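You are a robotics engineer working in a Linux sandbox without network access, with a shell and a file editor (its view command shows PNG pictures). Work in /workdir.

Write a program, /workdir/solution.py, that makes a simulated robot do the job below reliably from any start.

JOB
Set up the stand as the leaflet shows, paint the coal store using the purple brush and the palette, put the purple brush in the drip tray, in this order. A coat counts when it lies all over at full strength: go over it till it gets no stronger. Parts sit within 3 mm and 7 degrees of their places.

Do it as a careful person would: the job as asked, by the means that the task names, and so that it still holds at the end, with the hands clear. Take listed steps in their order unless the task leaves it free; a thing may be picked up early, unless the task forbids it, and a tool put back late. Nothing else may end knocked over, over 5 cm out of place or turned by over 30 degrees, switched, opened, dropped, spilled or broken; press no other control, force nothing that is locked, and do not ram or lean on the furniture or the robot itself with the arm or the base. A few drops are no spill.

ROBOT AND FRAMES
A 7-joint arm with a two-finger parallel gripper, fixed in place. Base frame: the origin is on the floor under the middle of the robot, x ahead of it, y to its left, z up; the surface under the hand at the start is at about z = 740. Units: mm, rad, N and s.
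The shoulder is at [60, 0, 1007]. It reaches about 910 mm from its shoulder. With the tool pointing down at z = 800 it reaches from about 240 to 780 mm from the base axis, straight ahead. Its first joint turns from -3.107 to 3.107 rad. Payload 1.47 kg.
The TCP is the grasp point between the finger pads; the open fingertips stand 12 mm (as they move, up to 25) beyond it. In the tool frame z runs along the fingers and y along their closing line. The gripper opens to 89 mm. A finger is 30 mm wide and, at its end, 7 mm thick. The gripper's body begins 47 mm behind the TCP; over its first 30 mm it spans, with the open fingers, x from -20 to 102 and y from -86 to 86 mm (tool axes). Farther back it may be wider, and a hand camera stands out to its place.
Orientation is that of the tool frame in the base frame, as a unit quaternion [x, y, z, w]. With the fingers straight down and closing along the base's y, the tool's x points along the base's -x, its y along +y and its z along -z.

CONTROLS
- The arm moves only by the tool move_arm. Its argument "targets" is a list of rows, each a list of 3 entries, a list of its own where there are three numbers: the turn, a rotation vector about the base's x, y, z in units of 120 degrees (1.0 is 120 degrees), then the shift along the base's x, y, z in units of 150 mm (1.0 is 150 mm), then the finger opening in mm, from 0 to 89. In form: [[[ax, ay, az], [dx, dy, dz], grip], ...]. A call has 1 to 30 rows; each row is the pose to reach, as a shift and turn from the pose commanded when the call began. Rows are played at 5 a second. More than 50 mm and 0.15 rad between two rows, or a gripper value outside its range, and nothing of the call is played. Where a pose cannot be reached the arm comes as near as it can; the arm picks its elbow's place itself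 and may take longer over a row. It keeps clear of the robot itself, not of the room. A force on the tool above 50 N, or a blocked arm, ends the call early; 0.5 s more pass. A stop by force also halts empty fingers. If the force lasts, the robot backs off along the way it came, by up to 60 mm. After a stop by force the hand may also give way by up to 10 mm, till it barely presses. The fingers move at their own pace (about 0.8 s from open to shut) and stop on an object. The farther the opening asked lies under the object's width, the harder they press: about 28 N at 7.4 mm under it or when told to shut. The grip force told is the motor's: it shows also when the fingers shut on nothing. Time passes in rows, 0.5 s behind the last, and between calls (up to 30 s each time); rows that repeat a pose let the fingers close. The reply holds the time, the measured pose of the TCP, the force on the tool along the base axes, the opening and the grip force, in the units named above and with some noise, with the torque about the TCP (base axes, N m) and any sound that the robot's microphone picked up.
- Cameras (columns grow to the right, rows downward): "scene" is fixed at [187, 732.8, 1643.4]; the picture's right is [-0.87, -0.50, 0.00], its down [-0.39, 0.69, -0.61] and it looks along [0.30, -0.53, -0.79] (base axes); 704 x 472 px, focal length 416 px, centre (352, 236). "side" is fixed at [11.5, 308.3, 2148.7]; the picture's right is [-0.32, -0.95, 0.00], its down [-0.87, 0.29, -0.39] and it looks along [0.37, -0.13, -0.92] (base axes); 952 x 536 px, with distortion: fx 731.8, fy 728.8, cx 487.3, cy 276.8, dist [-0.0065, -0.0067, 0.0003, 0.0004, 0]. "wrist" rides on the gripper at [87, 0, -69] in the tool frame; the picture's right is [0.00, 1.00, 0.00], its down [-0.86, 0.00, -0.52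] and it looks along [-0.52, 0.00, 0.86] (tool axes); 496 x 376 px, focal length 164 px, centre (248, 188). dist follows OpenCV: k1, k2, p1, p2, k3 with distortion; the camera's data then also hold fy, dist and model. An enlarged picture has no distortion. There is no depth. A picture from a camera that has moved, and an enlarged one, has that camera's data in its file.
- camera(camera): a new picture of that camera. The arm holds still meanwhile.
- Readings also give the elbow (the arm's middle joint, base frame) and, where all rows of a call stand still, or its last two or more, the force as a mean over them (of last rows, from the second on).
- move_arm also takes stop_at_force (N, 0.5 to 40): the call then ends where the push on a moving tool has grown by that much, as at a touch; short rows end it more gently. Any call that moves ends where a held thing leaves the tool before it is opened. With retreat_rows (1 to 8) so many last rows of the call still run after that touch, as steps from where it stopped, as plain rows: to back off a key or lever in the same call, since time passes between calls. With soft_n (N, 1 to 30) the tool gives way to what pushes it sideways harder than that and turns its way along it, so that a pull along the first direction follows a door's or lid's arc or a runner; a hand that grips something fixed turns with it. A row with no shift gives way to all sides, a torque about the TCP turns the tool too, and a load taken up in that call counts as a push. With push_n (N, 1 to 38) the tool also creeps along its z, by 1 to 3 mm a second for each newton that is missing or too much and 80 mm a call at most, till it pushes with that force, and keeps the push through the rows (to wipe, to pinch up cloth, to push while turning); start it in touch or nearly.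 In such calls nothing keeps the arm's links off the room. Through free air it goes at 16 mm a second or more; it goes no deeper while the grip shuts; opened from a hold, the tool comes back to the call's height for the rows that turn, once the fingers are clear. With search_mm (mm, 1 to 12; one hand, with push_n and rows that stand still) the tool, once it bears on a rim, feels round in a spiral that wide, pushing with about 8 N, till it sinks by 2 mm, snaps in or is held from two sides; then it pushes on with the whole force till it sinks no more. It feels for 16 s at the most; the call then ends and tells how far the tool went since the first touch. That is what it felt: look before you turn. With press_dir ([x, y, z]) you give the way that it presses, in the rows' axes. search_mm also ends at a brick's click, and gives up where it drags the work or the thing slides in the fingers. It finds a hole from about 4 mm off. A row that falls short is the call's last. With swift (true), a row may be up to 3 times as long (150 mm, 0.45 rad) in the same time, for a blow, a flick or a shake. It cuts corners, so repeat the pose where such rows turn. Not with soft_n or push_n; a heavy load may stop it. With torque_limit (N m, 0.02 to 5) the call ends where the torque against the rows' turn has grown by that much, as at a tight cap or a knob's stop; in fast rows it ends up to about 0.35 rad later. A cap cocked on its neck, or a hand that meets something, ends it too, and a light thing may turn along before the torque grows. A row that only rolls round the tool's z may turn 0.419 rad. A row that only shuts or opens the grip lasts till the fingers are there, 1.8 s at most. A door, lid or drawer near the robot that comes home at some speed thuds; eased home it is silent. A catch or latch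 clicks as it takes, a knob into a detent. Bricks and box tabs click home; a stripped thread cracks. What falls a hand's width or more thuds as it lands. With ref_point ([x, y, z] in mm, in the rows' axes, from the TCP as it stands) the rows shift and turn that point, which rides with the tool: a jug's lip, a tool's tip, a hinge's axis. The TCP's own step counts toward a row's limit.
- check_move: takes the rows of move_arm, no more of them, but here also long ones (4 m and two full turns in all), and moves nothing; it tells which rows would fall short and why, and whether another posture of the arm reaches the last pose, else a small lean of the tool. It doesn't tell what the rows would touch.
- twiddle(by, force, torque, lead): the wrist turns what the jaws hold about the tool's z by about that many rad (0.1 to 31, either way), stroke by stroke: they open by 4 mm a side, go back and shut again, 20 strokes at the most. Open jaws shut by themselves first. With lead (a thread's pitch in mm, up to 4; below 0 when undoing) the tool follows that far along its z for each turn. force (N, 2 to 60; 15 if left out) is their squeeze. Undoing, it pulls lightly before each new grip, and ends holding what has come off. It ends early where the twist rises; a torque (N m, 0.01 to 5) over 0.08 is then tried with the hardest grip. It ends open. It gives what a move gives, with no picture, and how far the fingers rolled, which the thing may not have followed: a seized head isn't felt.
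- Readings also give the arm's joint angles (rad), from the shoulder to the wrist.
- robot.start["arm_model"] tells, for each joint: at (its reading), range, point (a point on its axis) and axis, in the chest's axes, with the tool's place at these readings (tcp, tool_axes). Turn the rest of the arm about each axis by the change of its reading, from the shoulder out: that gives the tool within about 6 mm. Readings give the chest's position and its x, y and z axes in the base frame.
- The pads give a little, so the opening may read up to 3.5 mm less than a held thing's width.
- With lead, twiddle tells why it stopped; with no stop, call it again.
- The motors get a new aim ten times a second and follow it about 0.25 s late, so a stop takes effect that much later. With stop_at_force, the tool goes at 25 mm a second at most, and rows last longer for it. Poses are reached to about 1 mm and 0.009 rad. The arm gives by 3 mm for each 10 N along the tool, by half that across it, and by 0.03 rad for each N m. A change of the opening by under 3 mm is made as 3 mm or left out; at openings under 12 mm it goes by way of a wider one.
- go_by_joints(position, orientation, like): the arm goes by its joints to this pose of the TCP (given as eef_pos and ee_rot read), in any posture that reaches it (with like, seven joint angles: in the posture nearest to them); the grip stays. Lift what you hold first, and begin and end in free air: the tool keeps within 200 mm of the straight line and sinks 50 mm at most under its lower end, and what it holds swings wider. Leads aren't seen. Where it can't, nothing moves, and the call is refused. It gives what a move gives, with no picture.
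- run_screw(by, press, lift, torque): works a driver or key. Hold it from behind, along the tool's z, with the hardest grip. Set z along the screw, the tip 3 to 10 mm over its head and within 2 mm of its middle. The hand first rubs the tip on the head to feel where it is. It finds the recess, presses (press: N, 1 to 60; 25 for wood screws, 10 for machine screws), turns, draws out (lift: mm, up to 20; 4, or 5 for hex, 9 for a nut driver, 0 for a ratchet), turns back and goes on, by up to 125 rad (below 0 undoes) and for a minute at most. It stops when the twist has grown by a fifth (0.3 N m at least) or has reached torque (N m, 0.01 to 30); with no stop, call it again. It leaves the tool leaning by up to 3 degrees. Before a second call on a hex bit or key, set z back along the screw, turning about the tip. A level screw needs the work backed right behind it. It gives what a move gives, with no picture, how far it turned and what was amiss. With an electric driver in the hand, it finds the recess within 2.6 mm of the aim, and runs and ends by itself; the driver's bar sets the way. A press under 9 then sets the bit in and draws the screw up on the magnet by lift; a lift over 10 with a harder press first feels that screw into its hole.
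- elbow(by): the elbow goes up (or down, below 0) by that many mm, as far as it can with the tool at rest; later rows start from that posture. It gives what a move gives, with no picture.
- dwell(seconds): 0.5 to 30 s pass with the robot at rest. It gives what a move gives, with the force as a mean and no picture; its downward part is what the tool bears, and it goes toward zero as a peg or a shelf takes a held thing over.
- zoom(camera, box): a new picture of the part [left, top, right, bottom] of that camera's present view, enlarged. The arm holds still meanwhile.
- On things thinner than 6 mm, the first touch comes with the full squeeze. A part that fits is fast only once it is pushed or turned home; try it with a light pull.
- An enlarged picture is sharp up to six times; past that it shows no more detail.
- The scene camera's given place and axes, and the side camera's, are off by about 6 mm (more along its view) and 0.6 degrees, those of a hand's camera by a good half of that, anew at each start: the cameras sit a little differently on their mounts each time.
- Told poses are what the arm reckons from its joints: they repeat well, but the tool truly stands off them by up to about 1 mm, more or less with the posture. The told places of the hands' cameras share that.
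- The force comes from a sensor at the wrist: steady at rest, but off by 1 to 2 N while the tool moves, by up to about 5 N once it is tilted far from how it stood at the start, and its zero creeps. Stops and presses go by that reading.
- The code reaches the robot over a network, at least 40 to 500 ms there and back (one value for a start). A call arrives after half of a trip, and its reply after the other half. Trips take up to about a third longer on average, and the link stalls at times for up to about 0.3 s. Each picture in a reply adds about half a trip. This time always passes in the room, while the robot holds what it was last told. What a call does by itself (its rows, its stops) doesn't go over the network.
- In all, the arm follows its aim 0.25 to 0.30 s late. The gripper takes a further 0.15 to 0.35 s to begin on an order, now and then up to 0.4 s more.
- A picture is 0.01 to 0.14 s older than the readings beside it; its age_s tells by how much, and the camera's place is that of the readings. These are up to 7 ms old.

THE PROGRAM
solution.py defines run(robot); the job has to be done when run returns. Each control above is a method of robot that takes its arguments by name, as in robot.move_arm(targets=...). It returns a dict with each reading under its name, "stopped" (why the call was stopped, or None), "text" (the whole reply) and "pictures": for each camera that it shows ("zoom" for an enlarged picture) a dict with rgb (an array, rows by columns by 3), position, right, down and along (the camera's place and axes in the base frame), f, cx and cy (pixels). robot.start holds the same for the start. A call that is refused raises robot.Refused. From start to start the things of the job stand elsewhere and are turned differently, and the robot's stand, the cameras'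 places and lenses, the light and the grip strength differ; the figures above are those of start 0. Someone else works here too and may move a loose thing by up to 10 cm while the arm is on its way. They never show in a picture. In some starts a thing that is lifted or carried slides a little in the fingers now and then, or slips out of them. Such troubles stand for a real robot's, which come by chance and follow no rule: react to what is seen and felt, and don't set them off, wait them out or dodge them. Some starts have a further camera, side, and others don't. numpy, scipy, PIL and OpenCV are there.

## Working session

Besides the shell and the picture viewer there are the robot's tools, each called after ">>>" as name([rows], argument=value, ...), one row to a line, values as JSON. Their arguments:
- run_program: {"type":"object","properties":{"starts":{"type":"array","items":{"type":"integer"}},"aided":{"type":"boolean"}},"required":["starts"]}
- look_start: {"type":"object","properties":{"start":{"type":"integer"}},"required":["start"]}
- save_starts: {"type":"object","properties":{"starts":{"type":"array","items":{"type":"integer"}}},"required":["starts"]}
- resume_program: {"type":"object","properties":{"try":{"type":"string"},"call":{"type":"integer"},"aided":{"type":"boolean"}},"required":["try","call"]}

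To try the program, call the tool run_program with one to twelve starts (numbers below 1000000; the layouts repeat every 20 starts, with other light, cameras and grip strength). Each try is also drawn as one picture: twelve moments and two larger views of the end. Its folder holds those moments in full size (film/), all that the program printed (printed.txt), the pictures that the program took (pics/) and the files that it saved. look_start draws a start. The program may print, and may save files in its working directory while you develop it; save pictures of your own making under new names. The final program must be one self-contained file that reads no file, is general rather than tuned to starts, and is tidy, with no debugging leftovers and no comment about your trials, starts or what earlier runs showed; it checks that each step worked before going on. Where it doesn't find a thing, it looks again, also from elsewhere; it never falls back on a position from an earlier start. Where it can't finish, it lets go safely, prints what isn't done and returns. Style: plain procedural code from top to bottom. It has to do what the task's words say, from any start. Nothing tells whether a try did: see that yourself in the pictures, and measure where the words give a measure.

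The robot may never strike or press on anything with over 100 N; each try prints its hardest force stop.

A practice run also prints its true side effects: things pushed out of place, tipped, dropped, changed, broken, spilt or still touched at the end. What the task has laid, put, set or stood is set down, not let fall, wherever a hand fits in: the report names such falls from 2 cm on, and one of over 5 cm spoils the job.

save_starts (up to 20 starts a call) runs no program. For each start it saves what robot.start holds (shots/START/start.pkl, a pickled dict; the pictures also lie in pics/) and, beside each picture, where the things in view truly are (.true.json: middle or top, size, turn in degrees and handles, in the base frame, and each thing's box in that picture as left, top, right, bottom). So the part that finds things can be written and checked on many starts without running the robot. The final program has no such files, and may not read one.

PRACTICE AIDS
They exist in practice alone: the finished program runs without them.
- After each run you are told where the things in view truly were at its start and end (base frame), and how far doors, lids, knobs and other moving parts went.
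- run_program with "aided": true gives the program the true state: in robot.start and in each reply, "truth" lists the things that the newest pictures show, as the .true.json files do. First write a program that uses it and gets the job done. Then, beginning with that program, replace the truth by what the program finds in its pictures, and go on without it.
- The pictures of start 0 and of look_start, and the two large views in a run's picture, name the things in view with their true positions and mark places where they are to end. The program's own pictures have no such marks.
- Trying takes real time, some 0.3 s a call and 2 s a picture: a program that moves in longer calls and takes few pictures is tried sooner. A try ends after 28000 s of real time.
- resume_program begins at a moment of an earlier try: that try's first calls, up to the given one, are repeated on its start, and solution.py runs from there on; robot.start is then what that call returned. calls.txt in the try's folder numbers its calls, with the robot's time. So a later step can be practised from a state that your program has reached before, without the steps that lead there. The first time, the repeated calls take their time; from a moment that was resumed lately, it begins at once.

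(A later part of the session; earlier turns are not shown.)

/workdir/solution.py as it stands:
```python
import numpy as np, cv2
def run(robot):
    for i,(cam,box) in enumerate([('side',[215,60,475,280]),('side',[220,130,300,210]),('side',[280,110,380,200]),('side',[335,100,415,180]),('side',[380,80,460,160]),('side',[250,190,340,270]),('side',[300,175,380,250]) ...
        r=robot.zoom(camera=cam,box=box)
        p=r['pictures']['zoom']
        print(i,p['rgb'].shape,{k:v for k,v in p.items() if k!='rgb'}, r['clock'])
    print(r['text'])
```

>>> run_program(starts=[0], aided=true)

```text
start 0: the program crashed; ended at 0 s after 1 calls; force stops 0; side effects: none; picture: runs/002_start0/film.png
truly, at the start (base frame, mm): stubby brown paint pot middle [581.0, 538.0, 775.0], turned 29.0 degrees; stubby red paint pot middle [674.0, 560.0, 775.0], turned 60.0 degrees; stubby cream paint pot middle [500.0, 540.0, 775.0], turned 64.0 degrees; stubby grey paint pot middle [415.0, 519.0, 775.0], turned -157.0 degrees; thimble cup middle [434.0, 32.0, 753.0], turned -80.0 degrees; thimble cup middle [375.0, 25.0, 753.0], turned 15.0 degrees; brush washing beaker middle [389.0, 586.0, 764.0], turned -92.0 degrees; dabbing sponge middle [617.0, 459.0, 755.0], turned -121.0 degrees; wooden painting handle middle [374.0, -47.0, 768.0], turned -36.0 degrees; model cradle middle [597.0, 45.0, 747.0], turned 151.0 degrees; coal store middle [668.0, -45.0, 774.0], turned 0.0 degrees; palette middle [480.0, -59.0, 749.0], turned -62.0 degrees; red round brush middle [432.0, 372.0, 756.0], turned 1.0 degrees; red round brush middle [474.0, 372.0, 756.0], turned 1.0 degrees; purple brush middle [474.0, 166.0, 756.0], turned 1.0 degrees; drip tray top [407.0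, 164.0, 744.0], turned -90.0 degrees
truly, at the end (base frame, mm): stubby brown paint pot middle [581.0, 538.0, 775.0], turned 29.0 degrees; stubby red paint pot middle [674.0, 560.0, 775.0], turned 60.0 degrees; stubby cream paint pot middle [500.0, 540.0, 775.0], turned 64.0 degrees; stubby grey paint pot middle [415.0, 519.0, 775.0], turned -157.0 degrees; thimble cup middle [434.0, 32.0, 753.0], turned -80.0 degrees; thimble cup middle [375.0, 25.0, 753.0], turned 15.0 degrees; brush washing beaker middle [389.0, 586.0, 764.0], turned -92.0 degrees; dabbing sponge middle [617.0, 459.0, 755.0], turned -121.0 degrees; wooden painting handle middle [374.0, -47.0, 768.0], turned -36.0 degrees; model cradle middle [597.0, 45.0, 747.0], turned 151.0 degrees; coal store middle [668.0, -45.0, 774.0], turned 0.0 degrees; palette middle [480.0, -59.0, 749.0], turned -62.0 degrees; red round brush middle [432.0, 372.0, 756.0], turned 1.0 degrees; red round brush middle [474.0, 372.0, 756.0], turned 1.0 degrees; purple brush middle [474.0, 166.0, 756.0], turned 1.0 degrees; drip tray top [407.0, 164.0, 744.0], turned -90.0 degrees
Traceback (most recent call last):
  File "solution.py", line 6, in run
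    print(i,p['rgb'].shape,{k:v for k,v in p.items() if k!='rgb'}, r['clock'])
                                                                   ~^^^^^^^^^
KeyError: 'clock'
```

```bash
cd /workdir; sed -i "s/, r\['clock'\])/, r.keys())/" solution.py; sed -i "s/print(r\['text'\])/print(r['text']); print(robot.start['truth'])/" solution.py
```

```text
(no output)
```

>>> run_program(starts=[0], aided=true)

```text
start 0: the program ran to its end; ended at 1 s after 10 calls; force stops 0; side effects: none; picture: runs/003_start0/film.png
truly, at the start (base frame, mm): stubby brown paint pot middle [581.0, 538.0, 775.0], turned 29.0 degrees; stubby red paint pot middle [674.0, 560.0, 775.0], turned 60.0 degrees; stubby cream paint pot middle [500.0, 540.0, 775.0], turned 64.0 degrees; stubby grey paint pot middle [415.0, 519.0, 775.0], turned -157.0 degrees; thimble cup middle [434.0, 32.0, 753.0], turned -80.0 degrees; thimble cup middle [375.0, 25.0, 753.0], turned 15.0 degrees; brush washing beaker middle [389.0, 586.0, 764.0], turned -92.0 degrees; dabbing sponge middle [617.0, 459.0, 755.0], turned -121.0 degrees; wooden painting handle middle [374.0, -47.0, 768.0], turned -36.0 degrees; model cradle middle [597.0, 45.0, 747.0], turned 151.0 degrees; coal store middle [668.0, -45.0, 774.0], turned 0.0 degrees; palette middle [480.0, -59.0, 749.0], turned -62.0 degrees; red round brush middle [432.0, 372.0, 756.0], turned 1.0 degrees; red round brush middle [474.0, 372.0, 756.0], turned 1.0 degrees; purple brush middle [474.0, 166.0, 756.0], turned 1.0 degrees; drip tray top [407.0, 164.0, 744.0], turned -90.0 degrees
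truly, at the end (base frame, mm): stubby brown paint pot middle [581.0, 538.0, 775.0], turned 29.0 degrees; stubby red paint pot middle [674.0, 560.0, 775.0], turned 60.0 degrees; stubby cream paint pot middle [500.0, 540.0, 775.0], turned 64.0 degrees; stubby grey paint pot middle [415.0, 519.0, 775.0], turned -157.0 degrees; thimble cup middle [434.0, 32.0, 753.0], turned -80.0 degrees; thimble cup middle [375.0, 25.0, 753.0], turned 15.0 degrees; brush washing beaker middle [389.0, 586.0, 764.0], turned -92.0 degrees; dabbing sponge middle [617.0, 459.0, 755.0], turned -121.0 degrees; wooden painting handle middle [374.0, -47.0, 768.0], turned -36.0 degrees; model cradle middle [597.0, 45.0, 747.0], turned 151.0 degrees; coal store middle [668.0, -45.0, 774.0], turned 0.0 degrees; palette middle [480.0, -59.0, 749.0], turned -62.0 degrees; red round brush middle [432.0, 372.0, 756.0], turned 1.0 degrees; red round brush middle [474.0, 372.0, 756.0], turned 1.0 degrees; purple brush middle [474.0, 166.0, 756.0], turned 1.0 degrees; drip tray top [407.0, 164.0, 744.0], turned -90.0 degrees
[ 0.3726, -0.1251, -0.9195]), 'f': 2792.1, 'cx': 732.8, 'cy': 179.4, 'age_s': 0.044} dict_keys(['stopped', 'text', '3.82 times; it has an f, cx and cy of its own', 'truth', 'pictures'])
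3.82 times; it has an f, cx and cy of its own
[{'name': 'stubby brown paint pot', 'centre': [581.0, 538.0, 775.0], 'size': [34.0, 34.0, 70.0], 'yaw': 29.0, 'tilt': 0, 'foot_top_z': [740.0, 810.0]}, {'name': 'stubby red paint pot', 'centre': [674.0, 560.0, 775.0], 'size': [34.0, 34.0, 70.0], 'yaw': 60.0, 'tilt': 0, 'foot_top_z': [740.0, 810.0]}, {'name': 'stubby cream paint pot', 'centre': [500.0, 540.0, 775.0], 'size': [34.0, 34.0, 70.0], 'yaw': 64.0, 'tilt': 0, 'foot_top_z': [740.0, 810.0]}, {'name': 'stubby grey paint pot', 'centre': [415.0, 519.0, 775.0], 'size': [34.0, 34.0, 70.0], 'yaw': -157.0, 'tilt': 0, 'foot_top_z': [740.0, 810.0]}, {'name': 'thimble cup', 'centre': [434.0, 32.0, 753.0], 'size': [30.0, 29.0, 26.0], 'yaw': -80.0, 'tilt': 0, 'foot_top_z': [740.0, 766.0]}, {'name': 'thimble cup', 'centre': [375.0, 25.0, 753.0], 'size': [30.0, 29.0, 26.0], 'yaw': 15.0, 'tilt': 0, 'foot_top_z': [740.0, 766.0]}, {'name': 'brush washing beaker', 'centre': [389.0, 586.0, 764.0], 'size': [44.0, 44.0, 48.0], 'yaw': -92.0, 'tilt': 0, 'foot_top_z': [740.0, 788.0]}, {'name': 'dabbing sponge', 'centre': [617.0, 459.0, 755.0], 'size': [20.0, 32.0, 30.0], 'yaw': -121.0, 'tilt': 0, 'foot_top_z': [740.0, 770.0]}, {'name': 'wooden painting handle', 'centre': [374.0, -47.0, 768.0], 'size': [34.0, 34.0, 57.0], 'yaw': -36.0, 'tilt': 0, 'foot_top_z': [740.0, 797.0]}, {'name': 'model cradle', 'centre': [597.0, 45.0, 747.0], 'size': [54.0, 68.0, 14.0], 'yaw': 151.0, 'tilt': 0, 'foot_top_z': [740.0, 754.0]}, {'name': 'coal store', 'centre': [668.0, -45.0, 774.0], 'size': [49.0, 60.0, 69.0], 'yaw': 0.0, 'tilt': 0, 'foot_top_z': [740.0, 809.0]}, {'name': 'palette', 'centre': [480.0, -59.0, 749.0], 'size': [42.0, 52.0, 18.0], 'yaw': -62.0, 'tilt': 0, 'foot_top_z': [740.0, 758.0]}, {'name':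 'red round brush', 'centre': [432.0, 372.0, 756.0], 'size': [10.0, 10.0, 150.0], 'yaw': 1.0, 'tilt': 90, 'foot_top_z': [750.0, 763.0]}, {'name': 'red round brush', 'centre': [474.0, 372.0, 756.0], 'size': [10.0, 10.0, 150.0], 'yaw': 1.0, 'tilt': 90, 'foot_top_z': [750.0, 763.0]}, {'name': 'purple brush', 'centre': [474.0, 166.0, 756.0], 'size': [10.0, 10.0, 150.0], 'yaw': 1.0, 'tilt': 90, 'foot_top_z': [750.0, 763.0]}, {'name': 'drip tray', 'top': [407.0, 164.0, 744.0], 'size': [172.0, 42.0], 'yaw': -90.0}]
```

```bash
cd /workdir; ls runs/003_start0 runs/003_start0/*; cat runs/003_start0/calls.txt; head -c 1500 runs/003_start0/printed.txt
```

```text
runs/003_start0/calls.txt
runs/003_start0/film.png
runs/003_start0/printed.txt
runs/003_start0/solution.py

runs/003_start0:
calls.txt
film
film.png
pics
printed.txt
solution.py

runs/003_start0/film:
00_0s.png
01_0s.png
02_0s.png
03_0s.png
04_0s.png
05_0s.png
06_1s.png
07_1s.png
08_1s.png
09_1s.png
10_1s.png
11_1s.png

runs/003_start0/pics:
000_scene.json
000_scene.png
000_side.json
000_side.png
000_wrist.json
000_wrist.png
001_zoom.json
001_zoom.png
002_zoom.json
002_zoom.png
003_zoom.json
003_zoom.png
004_zoom.json
004_zoom.png
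005_zoom.json
005_zoom.png
006_zoom.json
006_zoom.png
007_zoom.json
007_zoom.png
008_zoom.json
008_zoom.png
009_zoom.json
009_zoom.png
010_zoom.json
010_zoom.png
1 0.1 s zoom
2 0.2 s zoom
3 0.2 s zoom
4 0.3 s zoom
5 0.4 s zoom
6 0.5 s zoom
7 0.6 s zoom
8 0.7 s zoom
9 0.8 s zoom
10 0.9 s zoom
0 (537, 952, 3) {'position': array([  11.5,  308.3, 2148.7]), 'right': array([-0.3183, -0.948 ,  0.    ]), 'down': array([-0.8717,  0.2927, -0.3931]), 'along': array([ 0.3726, -0.1251, -0.9195]), 'f': 1773.3, 'cx': 821.6, 'cy': 528.8, 'age_s': 0.023} dict_keys(['stopped', 'text', '2.42 times; it has an f, cx and cy of its own', 'truth', 'pictures'])
1 (537, 952, 3) {'position': array([  11.5,  308.3, 2148.7]), 'right': array([-0.3183, -0.948 ,  0.    ]), 'down': array([-0.8717,  0.2927, -0.3931]), 'along': array([ 0.3726, -0.1251, -0.9195]), 'f': 4874.6, 'cx': 1992.3, 'cy': 984.0, 'age_s': 0.034} dict_keys(['stopped', 'text', '6.66 times; it has an f, cx and cy of its own', 'truth', 'pictures'])
2 (537, 952, 3) {'position': array([  11.5,  308.3, 2148.7]), 'right': array([-0.3183, -0.948 ,  0.    ]), 'down': array([-0.8717,  0.2927, -0.3931]), 'along': array([ 0.3726, -0.1251, -0.9195]), 'f': 4337.0, 'cx': 1409.2, 'cy': 993.9, 'age_s': 0.047} dict_keys(['stopped', 'text', '5.93 times; it has an f, cx and cy of its own', 'truth', 'pictures'])
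3 (537, 952, 3) {'position': array([  11.5,  308.3, 2148.7]), 'right': array([-0.3183, -0.948 ,  0.    ]), 'down': array([-0.8717,  0.2927, -0.3931]), 'along': array([ 0.3726, -0.1251, -0.9195]), 'f': 4879.6, 'cx': 1225.4, 'cy': 1184.9, 'age_s': 0.048} dict_keys(['stopped', 'text', '6.67 times; it has an f, cx and cy of its own', 'truth', 'pictures'])
4 (537, 952, 3) {'position': array([  11.5,  308.3, 2148.7]), 'right': array([-0.3183, -
```

View /workdir/runs/003_start0/pics/001_zoom.png

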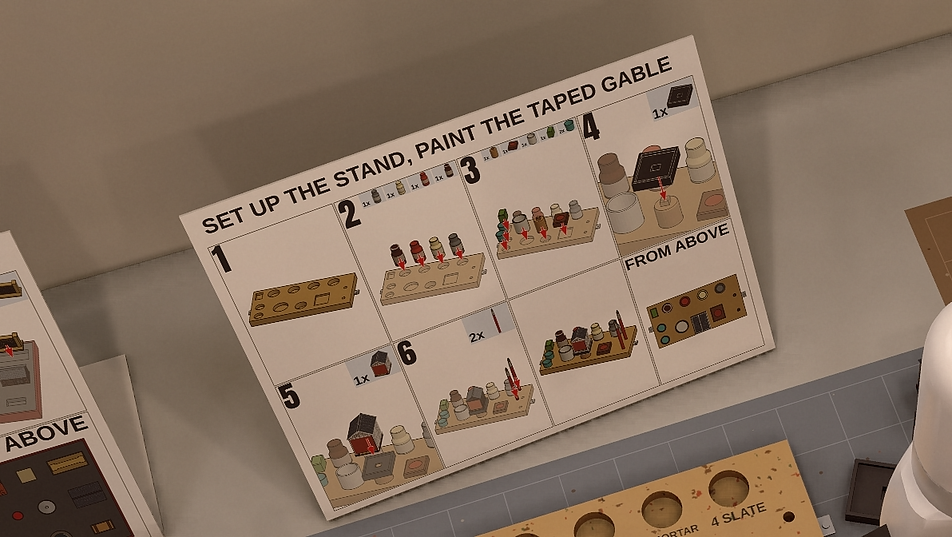

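```bash
cd /workdir; cat > mont.py <<'E'
import sys,cv2,numpy as np
def mont(files,out,cols=2,w=None,labels=True):
    ims=[cv2.imread(f) if isinstance(f,str) else f for f in files]
    W=w or max(i.shape[1] for i in ims)
    ims=[cv2.resize(i,(W,int(i.shape[0]*W/i.shape[1])),interpolation=cv2.INTER_AREA if W<i.shape[1] else cv2.INTER_CUBIC) for i in ims]
    H=max(i.shape[0] for i in ims)
    ims=[cv2.copyMakeBorder(i,0,H-i.shape[0],0,0,0) for i in ims]
    if labels:
        for f,i in zip(files,ims):
            if isinstance(f,str): cv2.putText(i,f.split('/')[-1][:-4],(4,14),0,0.5,(0,255,0),1)
    while len(ims)%cols: ims.append(ims[0]*0)
    cv2.imwrite(out,np.vstack([np.hstack(ims[i:i+cols]) for i in range(0,len(ims),cols)]))
if __name__=='__main__':
    mont(sys.argv[4:],sys.argv[1],int(sys.argv[2]),int(sys.argv[3]) or None)
E
python3 mont.py /tmp/a.png 2 0 runs/003_start0/pics/00[3-6]_zoom.png;python3 mont.py /tmp/b.png 2 0 runs/003_start0/pics/00[7-9]_zoom.png runs/003_start0/pics/010_zoom.png
```

```text
(no output)
```

View /tmp/a.png

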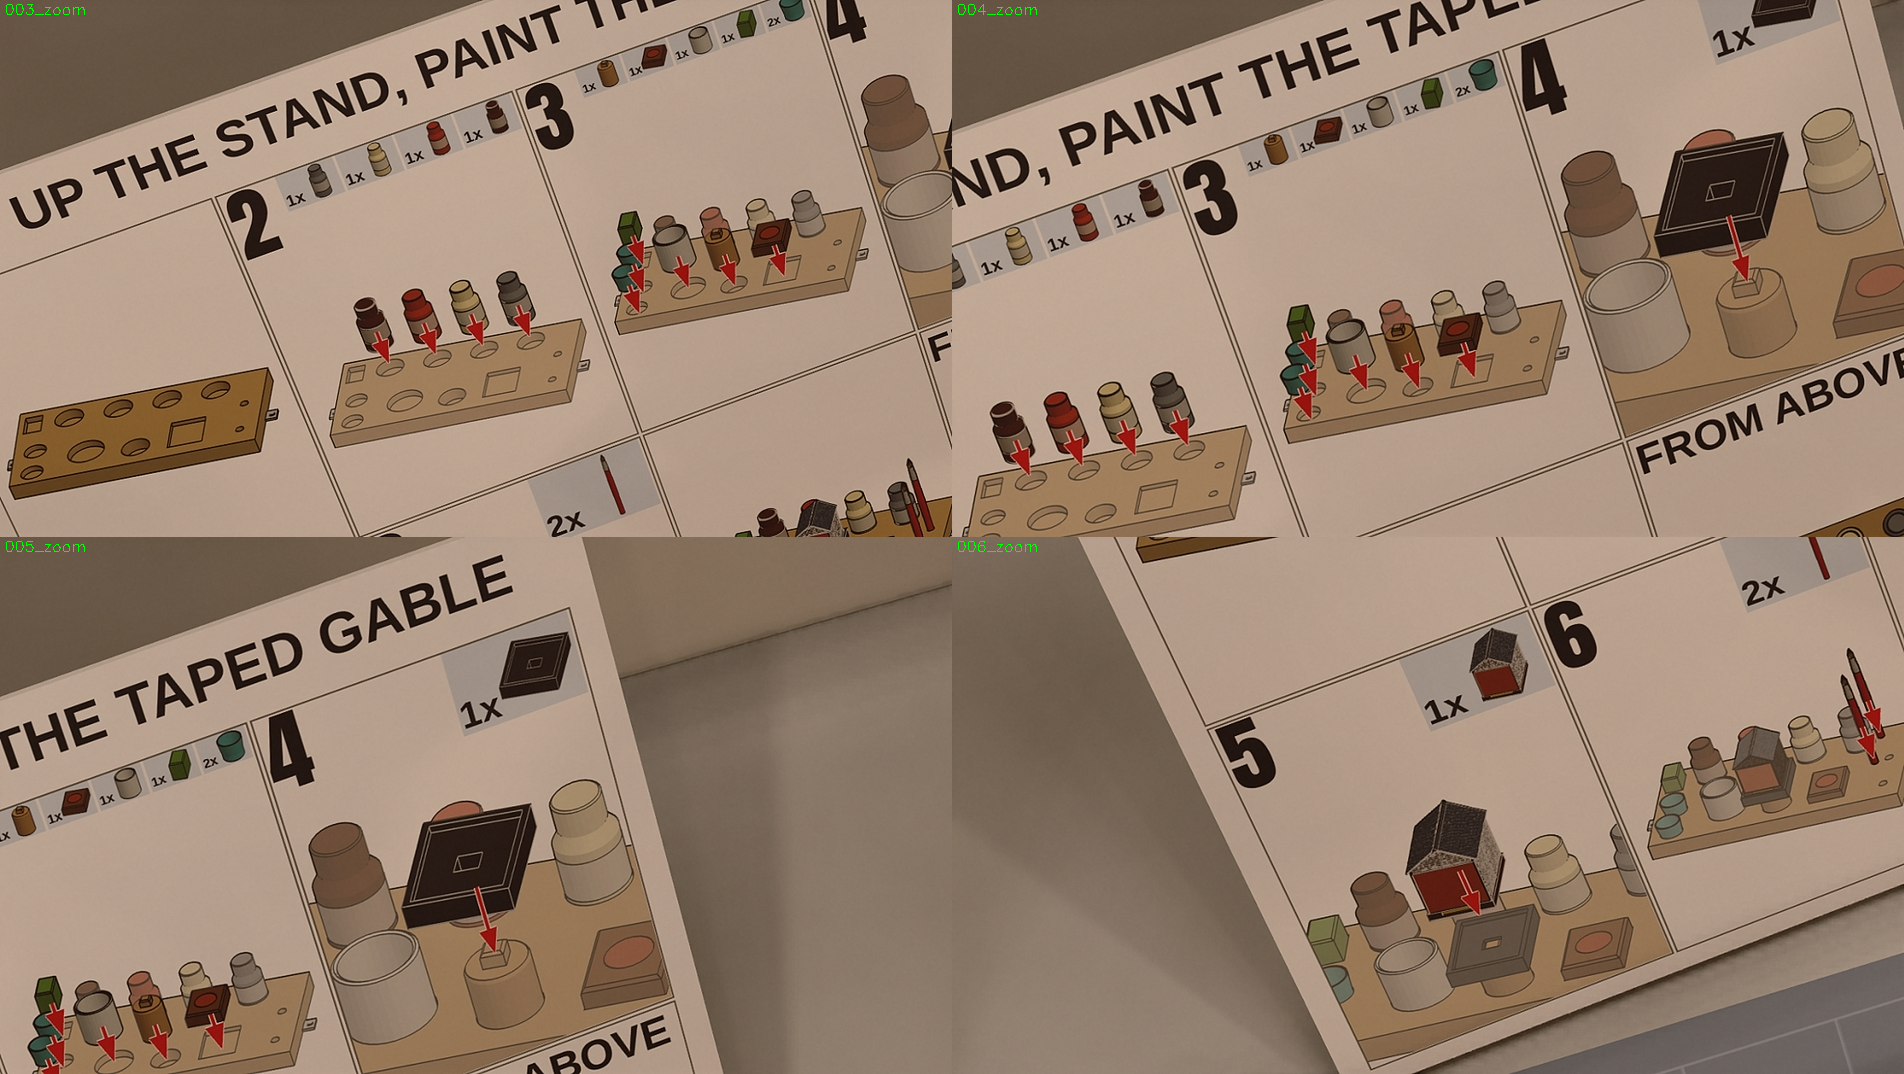

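View /tmp/b.png

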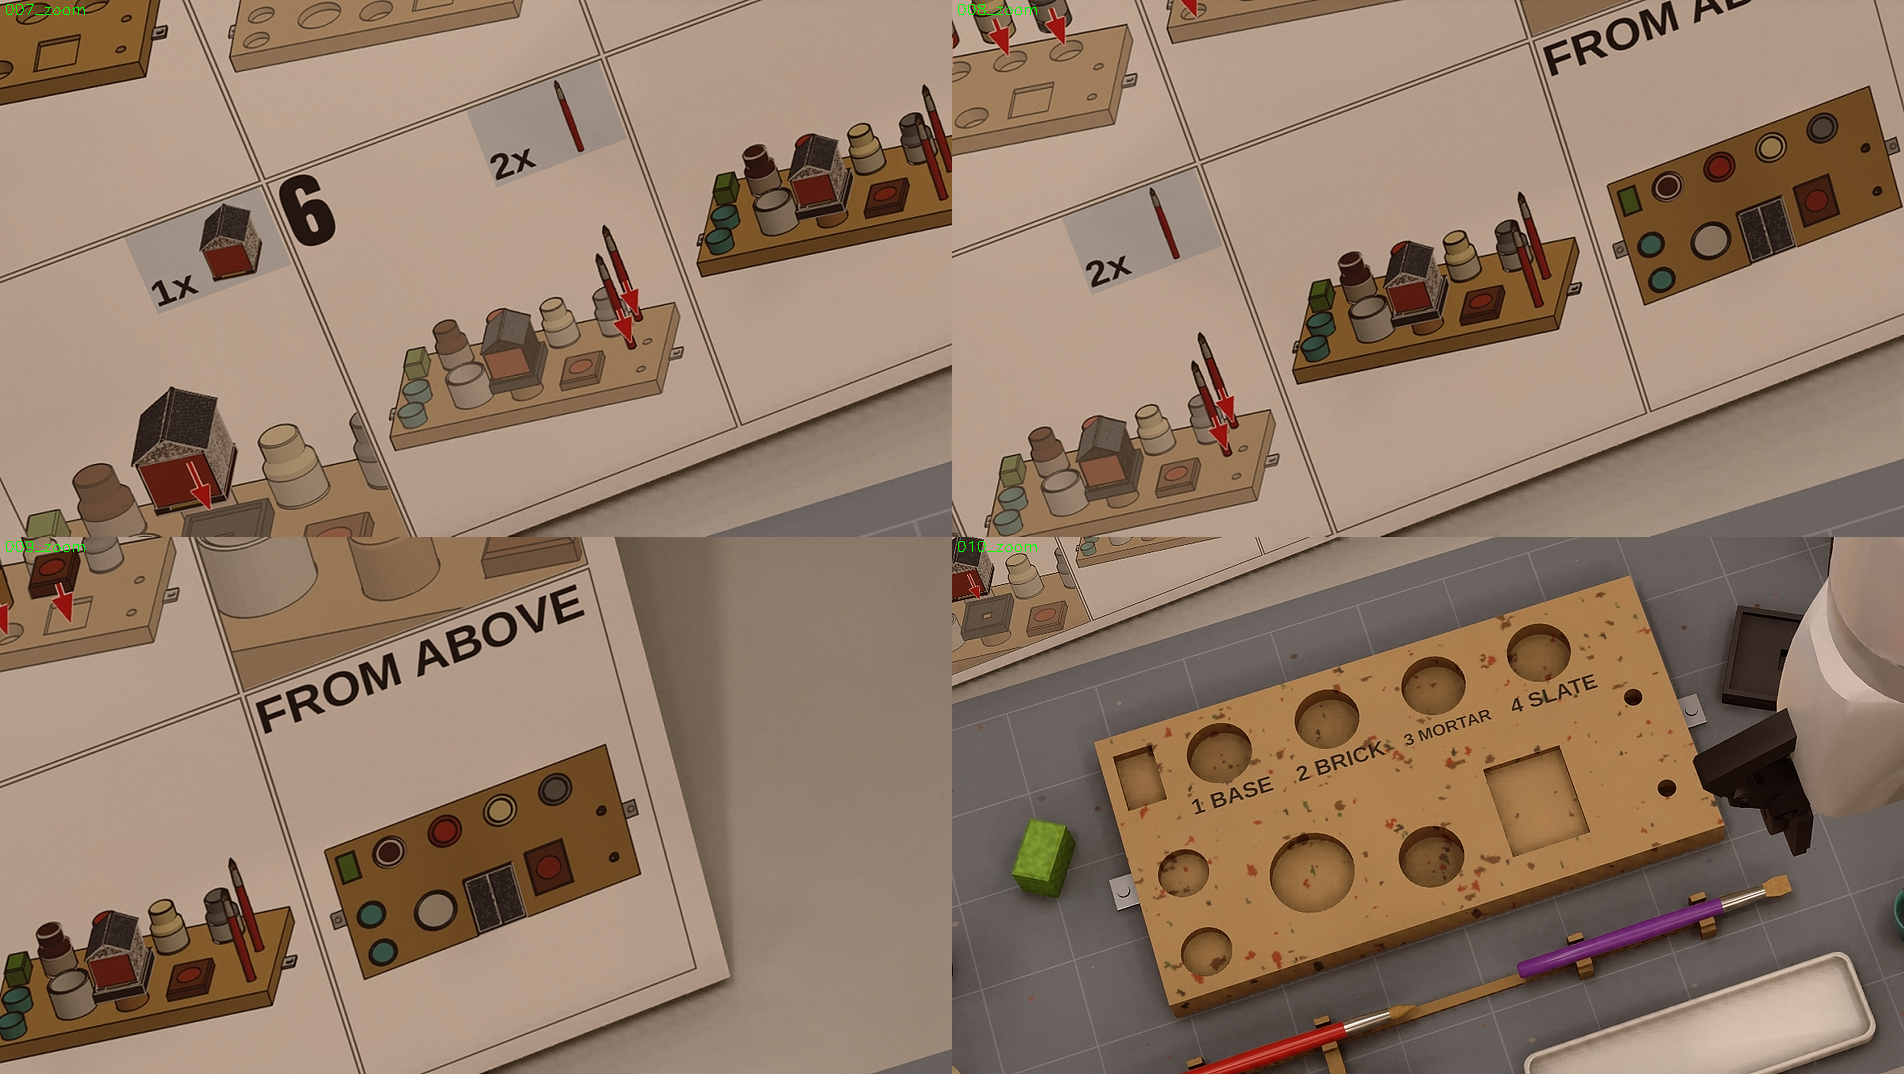

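```bash
mkdir -p /workdir/dev; cd /workdir; cat > dev/lib0.py <<'E'
import numpy as np, cv2, pickle, time
from scipy.spatial.transform import Rotation as Rot
class B: pass
def Rz(a): return Rot.from_rotvec([0,0,a]).as_matrix()
DOWN=np.diag([-1.,1,-1])
def tool(yaw,pitch=0):
    # pitch>0: fingers lean toward heading yaw
    return Rz(np.radians(yaw))@Rot.from_rotvec([0,-np.radians(pitch),0]).as_matrix()@DOWN
def upd(r):
    if 'eef_pos' in r:
        B.r=r; B.p=np.array(r['eef_pos'],float); B.R=Rot.from_quat(r['ee_rot']).as_matrix()
    return r
def init(robot):
    B.robot=robot; upd(robot.start); B.grip=float(min(89,robot.start['width'])); B.log=[]
def move(p,R=None,grip=None,step=45,rstep=0.14,hold=0,**kw):
    if R is None: R=B.R
    if grip is not None: B.grip=grip
    while True:
        d=np.array(p,float)-B.p; rv=Rot.from_matrix(R@B.R.T).as_rotvec()
        n=max(1,int(np.ceil(max(np.linalg.norm(d)/step,np.linalg.norm(rv)/rstep))))
        m=min(n,30-hold)
        rows=[[list(rv*(i/n)/np.radians(120)),list(d*(i/n)/150),B.grip] for i in range(1,m+1)]
        rows+= [rows[-1]]*hold
        r=upd(B.robot.move_arm(targets=rows,**kw))
        if m==n or r['stopped']: return r
def proj(pic,P):
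    d=np.asarray(P,float)-pic['position']; z=d@pic['along']
    return np.stack([pic['cx']+pic['f']*(d@pic['right'])/z,pic['cy']+pic['f']*(d@pic['down'])/z],-1)
def wristcam():
    return dict(position=B.p+B.R@[87,0,-69.],right=B.R@[0,1.,0],down=B.R@[-.8564,0,-.5163],along=B.R@[-.5163,0,.8564],f=164.,cx=248,cy=188)
def zoomat(P,k,tag=''):
    u,v=proj(wristcam(),P); w,h=248/k,188/k
    u=np.clip(u,w,496-w); v=np.clip(v,h,376-h)
    r=B.robot.zoom(camera='wrist',box=[float(u-w),float(v-h),float(u+w),float(v+h)])
    pic=r['pictures']['zoom']; pic['tcp']=B.p.copy(); pic['R']=B.R.copy(); pic['tag']=tag
    B.log.append(pic); return pic
E
cat dev/lib0.py > solution.py; cat >> solution.py <<'E'
def run(robot):
    init(robot)
    T={t['name']+str(i):t for i,t in enumerate(robot.start['truth'])}
    t0=time.time()
    r=move([520,260,960],tool(0)); print(r['text'],r['pictures'].keys(),time.time()-t0)
    for yaw,p,pit in [(0,[560,260,960],0),(0,[600,260,930],-15),(90,[570,260,960],0),(-90,[570,260,960],0),(45,[520,160,900],0),(-45,[520,340,900],0)]:
        t0=time.time()
        r=move(p,tool(yaw,pit)); print(r['eef_pos'],r['ee_rot'],r['joint angles'],r['stopped'],time.time()-t0)
        t0=time.time()
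        zoomat([570,260,760],2.0,'stand'); print('zoom',time.time()-t0)
    for k,t in T.items():
        if 'centre' not in t: continue
        c=np.array(t['centre'])
        for yaw in (0,):
            move([B.p[0],B.p[1],920]); 
            r=move([c[0]-20,c[1],920],tool(yaw))
            r=move([c[0]-20,c[1],880],tool(yaw)); print(k,r['eef_pos'],r['stopped'])
            zoomat(c,4.0 if 'brush' not in k or 'beaker' in k else 2,k)
    pickle.dump(B.log,open('log.pkl','wb'))
    print(r['text'])
E
```

```text
(no output)
```

>>> run_program(starts=[0], aided=true)

```text
start 0: the program ran to its end; ended at 84 s after 73 calls; force stops 0; side effects: none; picture: runs/004_start0/film.png
truly, at the start (base frame, mm): stubby brown paint pot middle [581.0, 538.0, 775.0], turned 29.0 degrees; stubby red paint pot middle [674.0, 560.0, 775.0], turned 60.0 degrees; stubby cream paint pot middle [500.0, 540.0, 775.0], turned 64.0 degrees; stubby grey paint pot middle [415.0, 519.0, 775.0], turned -157.0 degrees; thimble cup middle [434.0, 32.0, 753.0], turned -80.0 degrees; thimble cup middle [375.0, 25.0, 753.0], turned 15.0 degrees; brush washing beaker middle [389.0, 586.0, 764.0], turned -92.0 degrees; dabbing sponge middle [617.0, 459.0, 755.0], turned -121.0 degrees; wooden painting handle middle [374.0, -47.0, 768.0], turned -36.0 degrees; model cradle middle [597.0, 45.0, 747.0], turned 151.0 degrees; coal store middle [668.0, -45.0, 774.0], turned 0.0 degrees; palette middle [480.0, -59.0, 749.0], turned -62.0 degrees; red round brush middle [432.0, 372.0, 756.0], turned 1.0 degrees; red round brush middle [474.0, 372.0, 756.0], turned 1.0 degrees; purple brush middle [474.0, 166.0, 756.0], turned 1.0 degrees; drip tray top [407.0, 164.0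, 744.0], turned -90.0 degrees
truly, at the end (base frame, mm): stubby brown paint pot middle [581.0, 538.0, 775.0], turned 29.0 degrees; stubby red paint pot middle [674.0, 560.0, 775.0], turned 60.0 degrees; stubby cream paint pot middle [500.0, 540.0, 775.0], turned 64.0 degrees; stubby grey paint pot middle [415.0, 519.0, 775.0], turned -157.0 degrees; thimble cup middle [434.0, 32.0, 753.0], turned -80.0 degrees; thimble cup middle [375.0, 25.0, 753.0], turned 15.0 degrees; brush washing beaker middle [389.0, 586.0, 764.0], turned -92.0 degrees; dabbing sponge middle [617.0, 459.0, 755.0], turned -121.0 degrees; wooden painting handle middle [374.0, -47.0, 768.0], turned -36.0 degrees; model cradle middle [597.0, 45.0, 747.0], turned 151.0 degrees; coal store middle [668.0, -45.0, 774.0], turned 0.0 degrees; palette middle [480.0, -59.0, 749.0], turned -62.0 degrees; red round brush middle [432.0, 372.0, 756.0], turned 1.0 degrees; red round brush middle [474.0, 372.0, 756.0], turned 1.0 degrees; purple brush middle [474.0, 166.0, 756.0], turned 1.0 degrees; drip tray top [407.0, 164.0, 744.0], turned -90.0 degrees
clock: 2.8
eef_pos: [520.7, 259.2, 960.7]
ee_rot: [0.0, 1.0, 0.0, 0.0]
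wrist_force: [-0.3, 0.0, -0.3]
wrist_torque: [0.01, -0.05, 0.0]
width: 88.7
grasp_force: 0.2
joint angles: [1.319, 0.305, -0.908, 1.805, 0.262, 1.157, -2.815]
elbow: [130.1, 104.9, 1276.9]
joints allow a turn about the tool's z of: [6.283, -0.175]
chest position: [0.0, 0.0, 1007.0]
chest axes: [[1.0, 0.0, 0.0], [0.0, 1.0, 0.0], [0.0, 0.0, 1.0]] dict_keys([]) 0.7272756099700928
[559.0, 260.3, 959.8] [-0.001, 1.0, 0.0, 0.0] [1.203, 0.456, -0.885, 1.642, 0.37, 1.222, -2.904] None 0.4084498882293701
zoom 0.38286662101745605
[600.3, 260.7, 929.3] [-0.001, 0.991, -0.001, -0.13] [0.791, 0.827, -0.703, 1.065, 0.548, 1.665, -2.965] None 0.32930946350097656
zoom 0.47232794761657715
[581.2, 258.1, 950.0] [-0.486, 0.873, -0.001, -0.048] [-0.274, 1.487, 2.014, 1.333, -1.532, 2.1, -3.054] None 0.800997257232666
zoom 0.34470462799072266
[569.1, 261.2, 960.0] [0.707, 0.708, 0.004, -0.001] [-0.379, 1.484, 2.011, 1.511, -1.503, 2.005, -0.405] None 1.0957489013671875
zoom 0.5436131954193115
[519.7, 160.7, 900.1] [-0.385, 0.923, 0.002, 0.004] [-0.745, 1.724, 2.03, 1.967, -1.539, 2.044, -2.738] None 1.1408803462982178
zoom 0.39220476150512695
[520.6, 339.4, 899.7] [0.386, 0.923, 0.002, -0.002] [-0.258, 1.595, 1.951, 1.606, -1.58, 1.948, -1.007] None 0.8916416168212891
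zoom 0.5478136539459229
stubby brown paint pot0 [553.2, 502.0, 918.0] None
stubby red paint pot1 [553.8, 501.3, 920.0] None
stubby cream paint pot2 [481.0, 540.1, 881.2] None
stubby grey paint pot3 [393.9, 519.4, 881.0] None
thimble cup4 [414.5, 32.5, 879.9] None
thimble cup5 [354.4, 24.4, 879.3] None
brush washing beaker6 [368.0, 587.1, 879.1] None
dabbing sponge7 [596.5, 460.0, 882.0] None
wooden painting handle8 [353.4, -48.4, 879.9] None
model cradle9 [576.8, 45.4, 880.7] None
coal store10 [648.0, -46.2, 880.6] None
palette11 [459.8, -59.0, 880.4] None
red round brush12 [411.5, 371.1, 880.0] None
red round brush13 [453.9, 371.7, 879.6] None
purple brush14 [454.2, 166.2, 879.8] None
clock: 84.2
eef_pos: [454.2, 166.2, 879.8]
ee_rot: [-0.001, 1.0, 0.0, -0.002]
wrist_force: [-0.8, 0.2, -0.4]
wrist_torque: [0.0, -0.11, 0.02]
width: 88.7
grasp_force: 0.1
joint angles: [-0.983, 1.374, 1.82, 2.213, -1.26, 1.648, -1.876]
elbow: [260.0, -209.0, 1077.1]
joints allow a turn about the tool's z of: [5.76, -1.222]
chest position: [0.0, 0.0, 1007.0]
chest axes: [[1.0, 0.0, 0.0], [0.0, 1.0, 0.0], [0.0, 0.0, 1.0]]
```

```bash
cd /workdir; ls; ls runs/004_start0 runs/004_start0/pics | head -50; cat runs/004_start0/printed.txt
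```

```text
dev
mont.py
pics
runs
shots
solution.py
start0
runs/004_start0:
calls.txt
film
film.png
log.pkl
pics
printed.txt
solution.py

runs/004_start0/pics:
000_scene.json
000_scene.png
000_side.json
000_side.png
000_wrist.json
000_wrist.png
003_zoom.json
003_zoom.png
006_zoom.json
006_zoom.png
008_zoom.json
008_zoom.png
011_zoom.json
011_zoom.png
013_zoom.json
013_zoom.png
016_zoom.json
016_zoom.png
021_zoom.json
021_zoom.png
025_zoom.json
025_zoom.png
030_zoom.json
030_zoom.png
034_zoom.json
034_zoom.png
039_zoom.json
039_zoom.png
043_zoom.json
043_zoom.png
048_zoom.json
048_zoom.png
053_zoom.json
053_zoom.png
058_zoom.json
058_zoom.png
063_zoom.json
063_zoom.png
067_zoom.json
067_zoom.png
clock: 2.8
eef_pos: [520.7, 259.2, 960.7]
ee_rot: [0.0, 1.0, 0.0, 0.0]
wrist_force: [-0.3, 0.0, -0.3]
wrist_torque: [0.01, -0.05, 0.0]
width: 88.7
grasp_force: 0.2
joint angles: [1.319, 0.305, -0.908, 1.805, 0.262, 1.157, -2.815]
elbow: [130.1, 104.9, 1276.9]
joints allow a turn about the tool's z of: [6.283, -0.175]
chest position: [0.0, 0.0, 1007.0]
chest axes: [[1.0, 0.0, 0.0], [0.0, 1.0, 0.0], [0.0, 0.0, 1.0]] dict_keys([]) 0.7272756099700928
[559.0, 260.3, 959.8] [-0.001, 1.0, 0.0, 0.0] [1.203, 0.456, -0.885, 1.642, 0.37, 1.222, -2.904] None 0.4084498882293701
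zoom 0.38286662101745605
[600.3, 260.7, 929.3] [-0.001, 0.991, -0.001, -0.13] [0.791, 0.827, -0.703, 1.065, 0.548, 1.665, -2.965] None 0.32930946350097656
zoom 0.47232794761657715
[581.2, 258.1, 950.0] [-0.486, 0.873, -0.001, -0.048] [-0.274, 1.487, 2.014, 1.333, -1.532, 2.1, -3.054] None 0.800997257232666
zoom 0.34470462799072266
[569.1, 261.2, 960.0] [0.707, 0.708, 0.004, -0.001] [-0.379, 1.484, 2.011, 1.511, -1.503, 2.005, -0.405] None 1.0957489013671875
zoom 0.5436131954193115
[519.7, 160.7, 900.1] [-0.385, 0.923, 0.002, 0.004] [-0.745, 1.724, 2.03, 1.967, -1.539, 2.044, -2.738] None 1.1408803462982178
zoom 0.39220476150512695
[520.6, 339.4, 899.7] [0.386, 0.923, 0.002, -0.002] [-0.258, 1.595, 1.951, 1.606, -1.58, 1.948, -1.007] None 0.8916416168212891
zoom 0.5478136539459229
stubby brown paint pot0 [553.2, 502.0, 918.0] None
stubby red paint pot1 [553.8, 501.3, 920.0] None
stubby cream paint pot2 [481.0, 540.1, 881.2] None
stubby grey paint pot3 [393.9, 519.4, 881.0] None
thimble cup4 [414.5, 32.5, 879.9] None
thimble cup5 [354.4, 24.4, 879.3] None
brush washing beaker6 [368.0, 587.1, 879.1] None
dabbing sponge7 [596.5, 460.0, 882.0] None
wooden painting handle8 [353.4, -48.4, 879.9] None
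model cradle9 [576.8, 45.4, 880.7] None
coal store10 [648.0, -46.2, 880.6] None
palette11 [459.8, -59.0, 880.4] None
red round brush12 [411.5, 371.1, 880.0] None
red round brush13 [453.9, 371.7, 879.6] None
purple brush14 [454.2, 166.2, 879.8] None
clock: 84.2
eef_pos: [454.2, 166.2, 879.8]
ee_rot: [-0.001, 1.0, 0.0, -0.002]
wrist_force: [-0.8, 0.2, -0.4]
wrist_torque: [0.0, -0.11, 0.02]
width: 88.7
grasp_force: 0.1
joint angles: [-0.983, 1.374, 1.82, 2.213, -1.26, 1.648, -1.876]
elbow: [260.0, -209.0, 1077.1]
joints allow a turn about the tool's z of: [5.76, -1.222]
chest position: [0.0, 0.0, 1007.0]
chest axes: [[1.0, 0.0, 0.0], [0.0, 1.0, 0.0], [0.0, 0.0, 1.0]]
```

```bash
cd /workdir; python3 mont.py /tmp/a.png 3 0 runs/004_start0/pics/0{03,06,08,11,13,16}_zoom.png; python3 mont.py /tmp/b.png 4 0 $(ls runs/004_start0/pics/*zoom.png | tail -n +9); cat runs/004_start0/calls.txt | head -20 | cut -c1-200
```

```text
1 2.8 s move_arm
2 4.4 s move_arm
3 4.4 s zoom
4 5.6 s move_arm
5 5.6 s zoom
6 8.1 s move_arm
7 8.1 s zoom
8 12.5 s move_arm
9 12.6 s zoom
10 16.6 s move_arm
11 16.6 s zoom
12 19.7 s move_arm
13 19.8 s zoom
14 21.4 s move_arm
15 23.8 s move_arm
16 25.3 s move_arm
17 25.4 s zoom
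18 26.2 s move_arm
19 27.0 s move_arm
20 27.8 s move_arm
```

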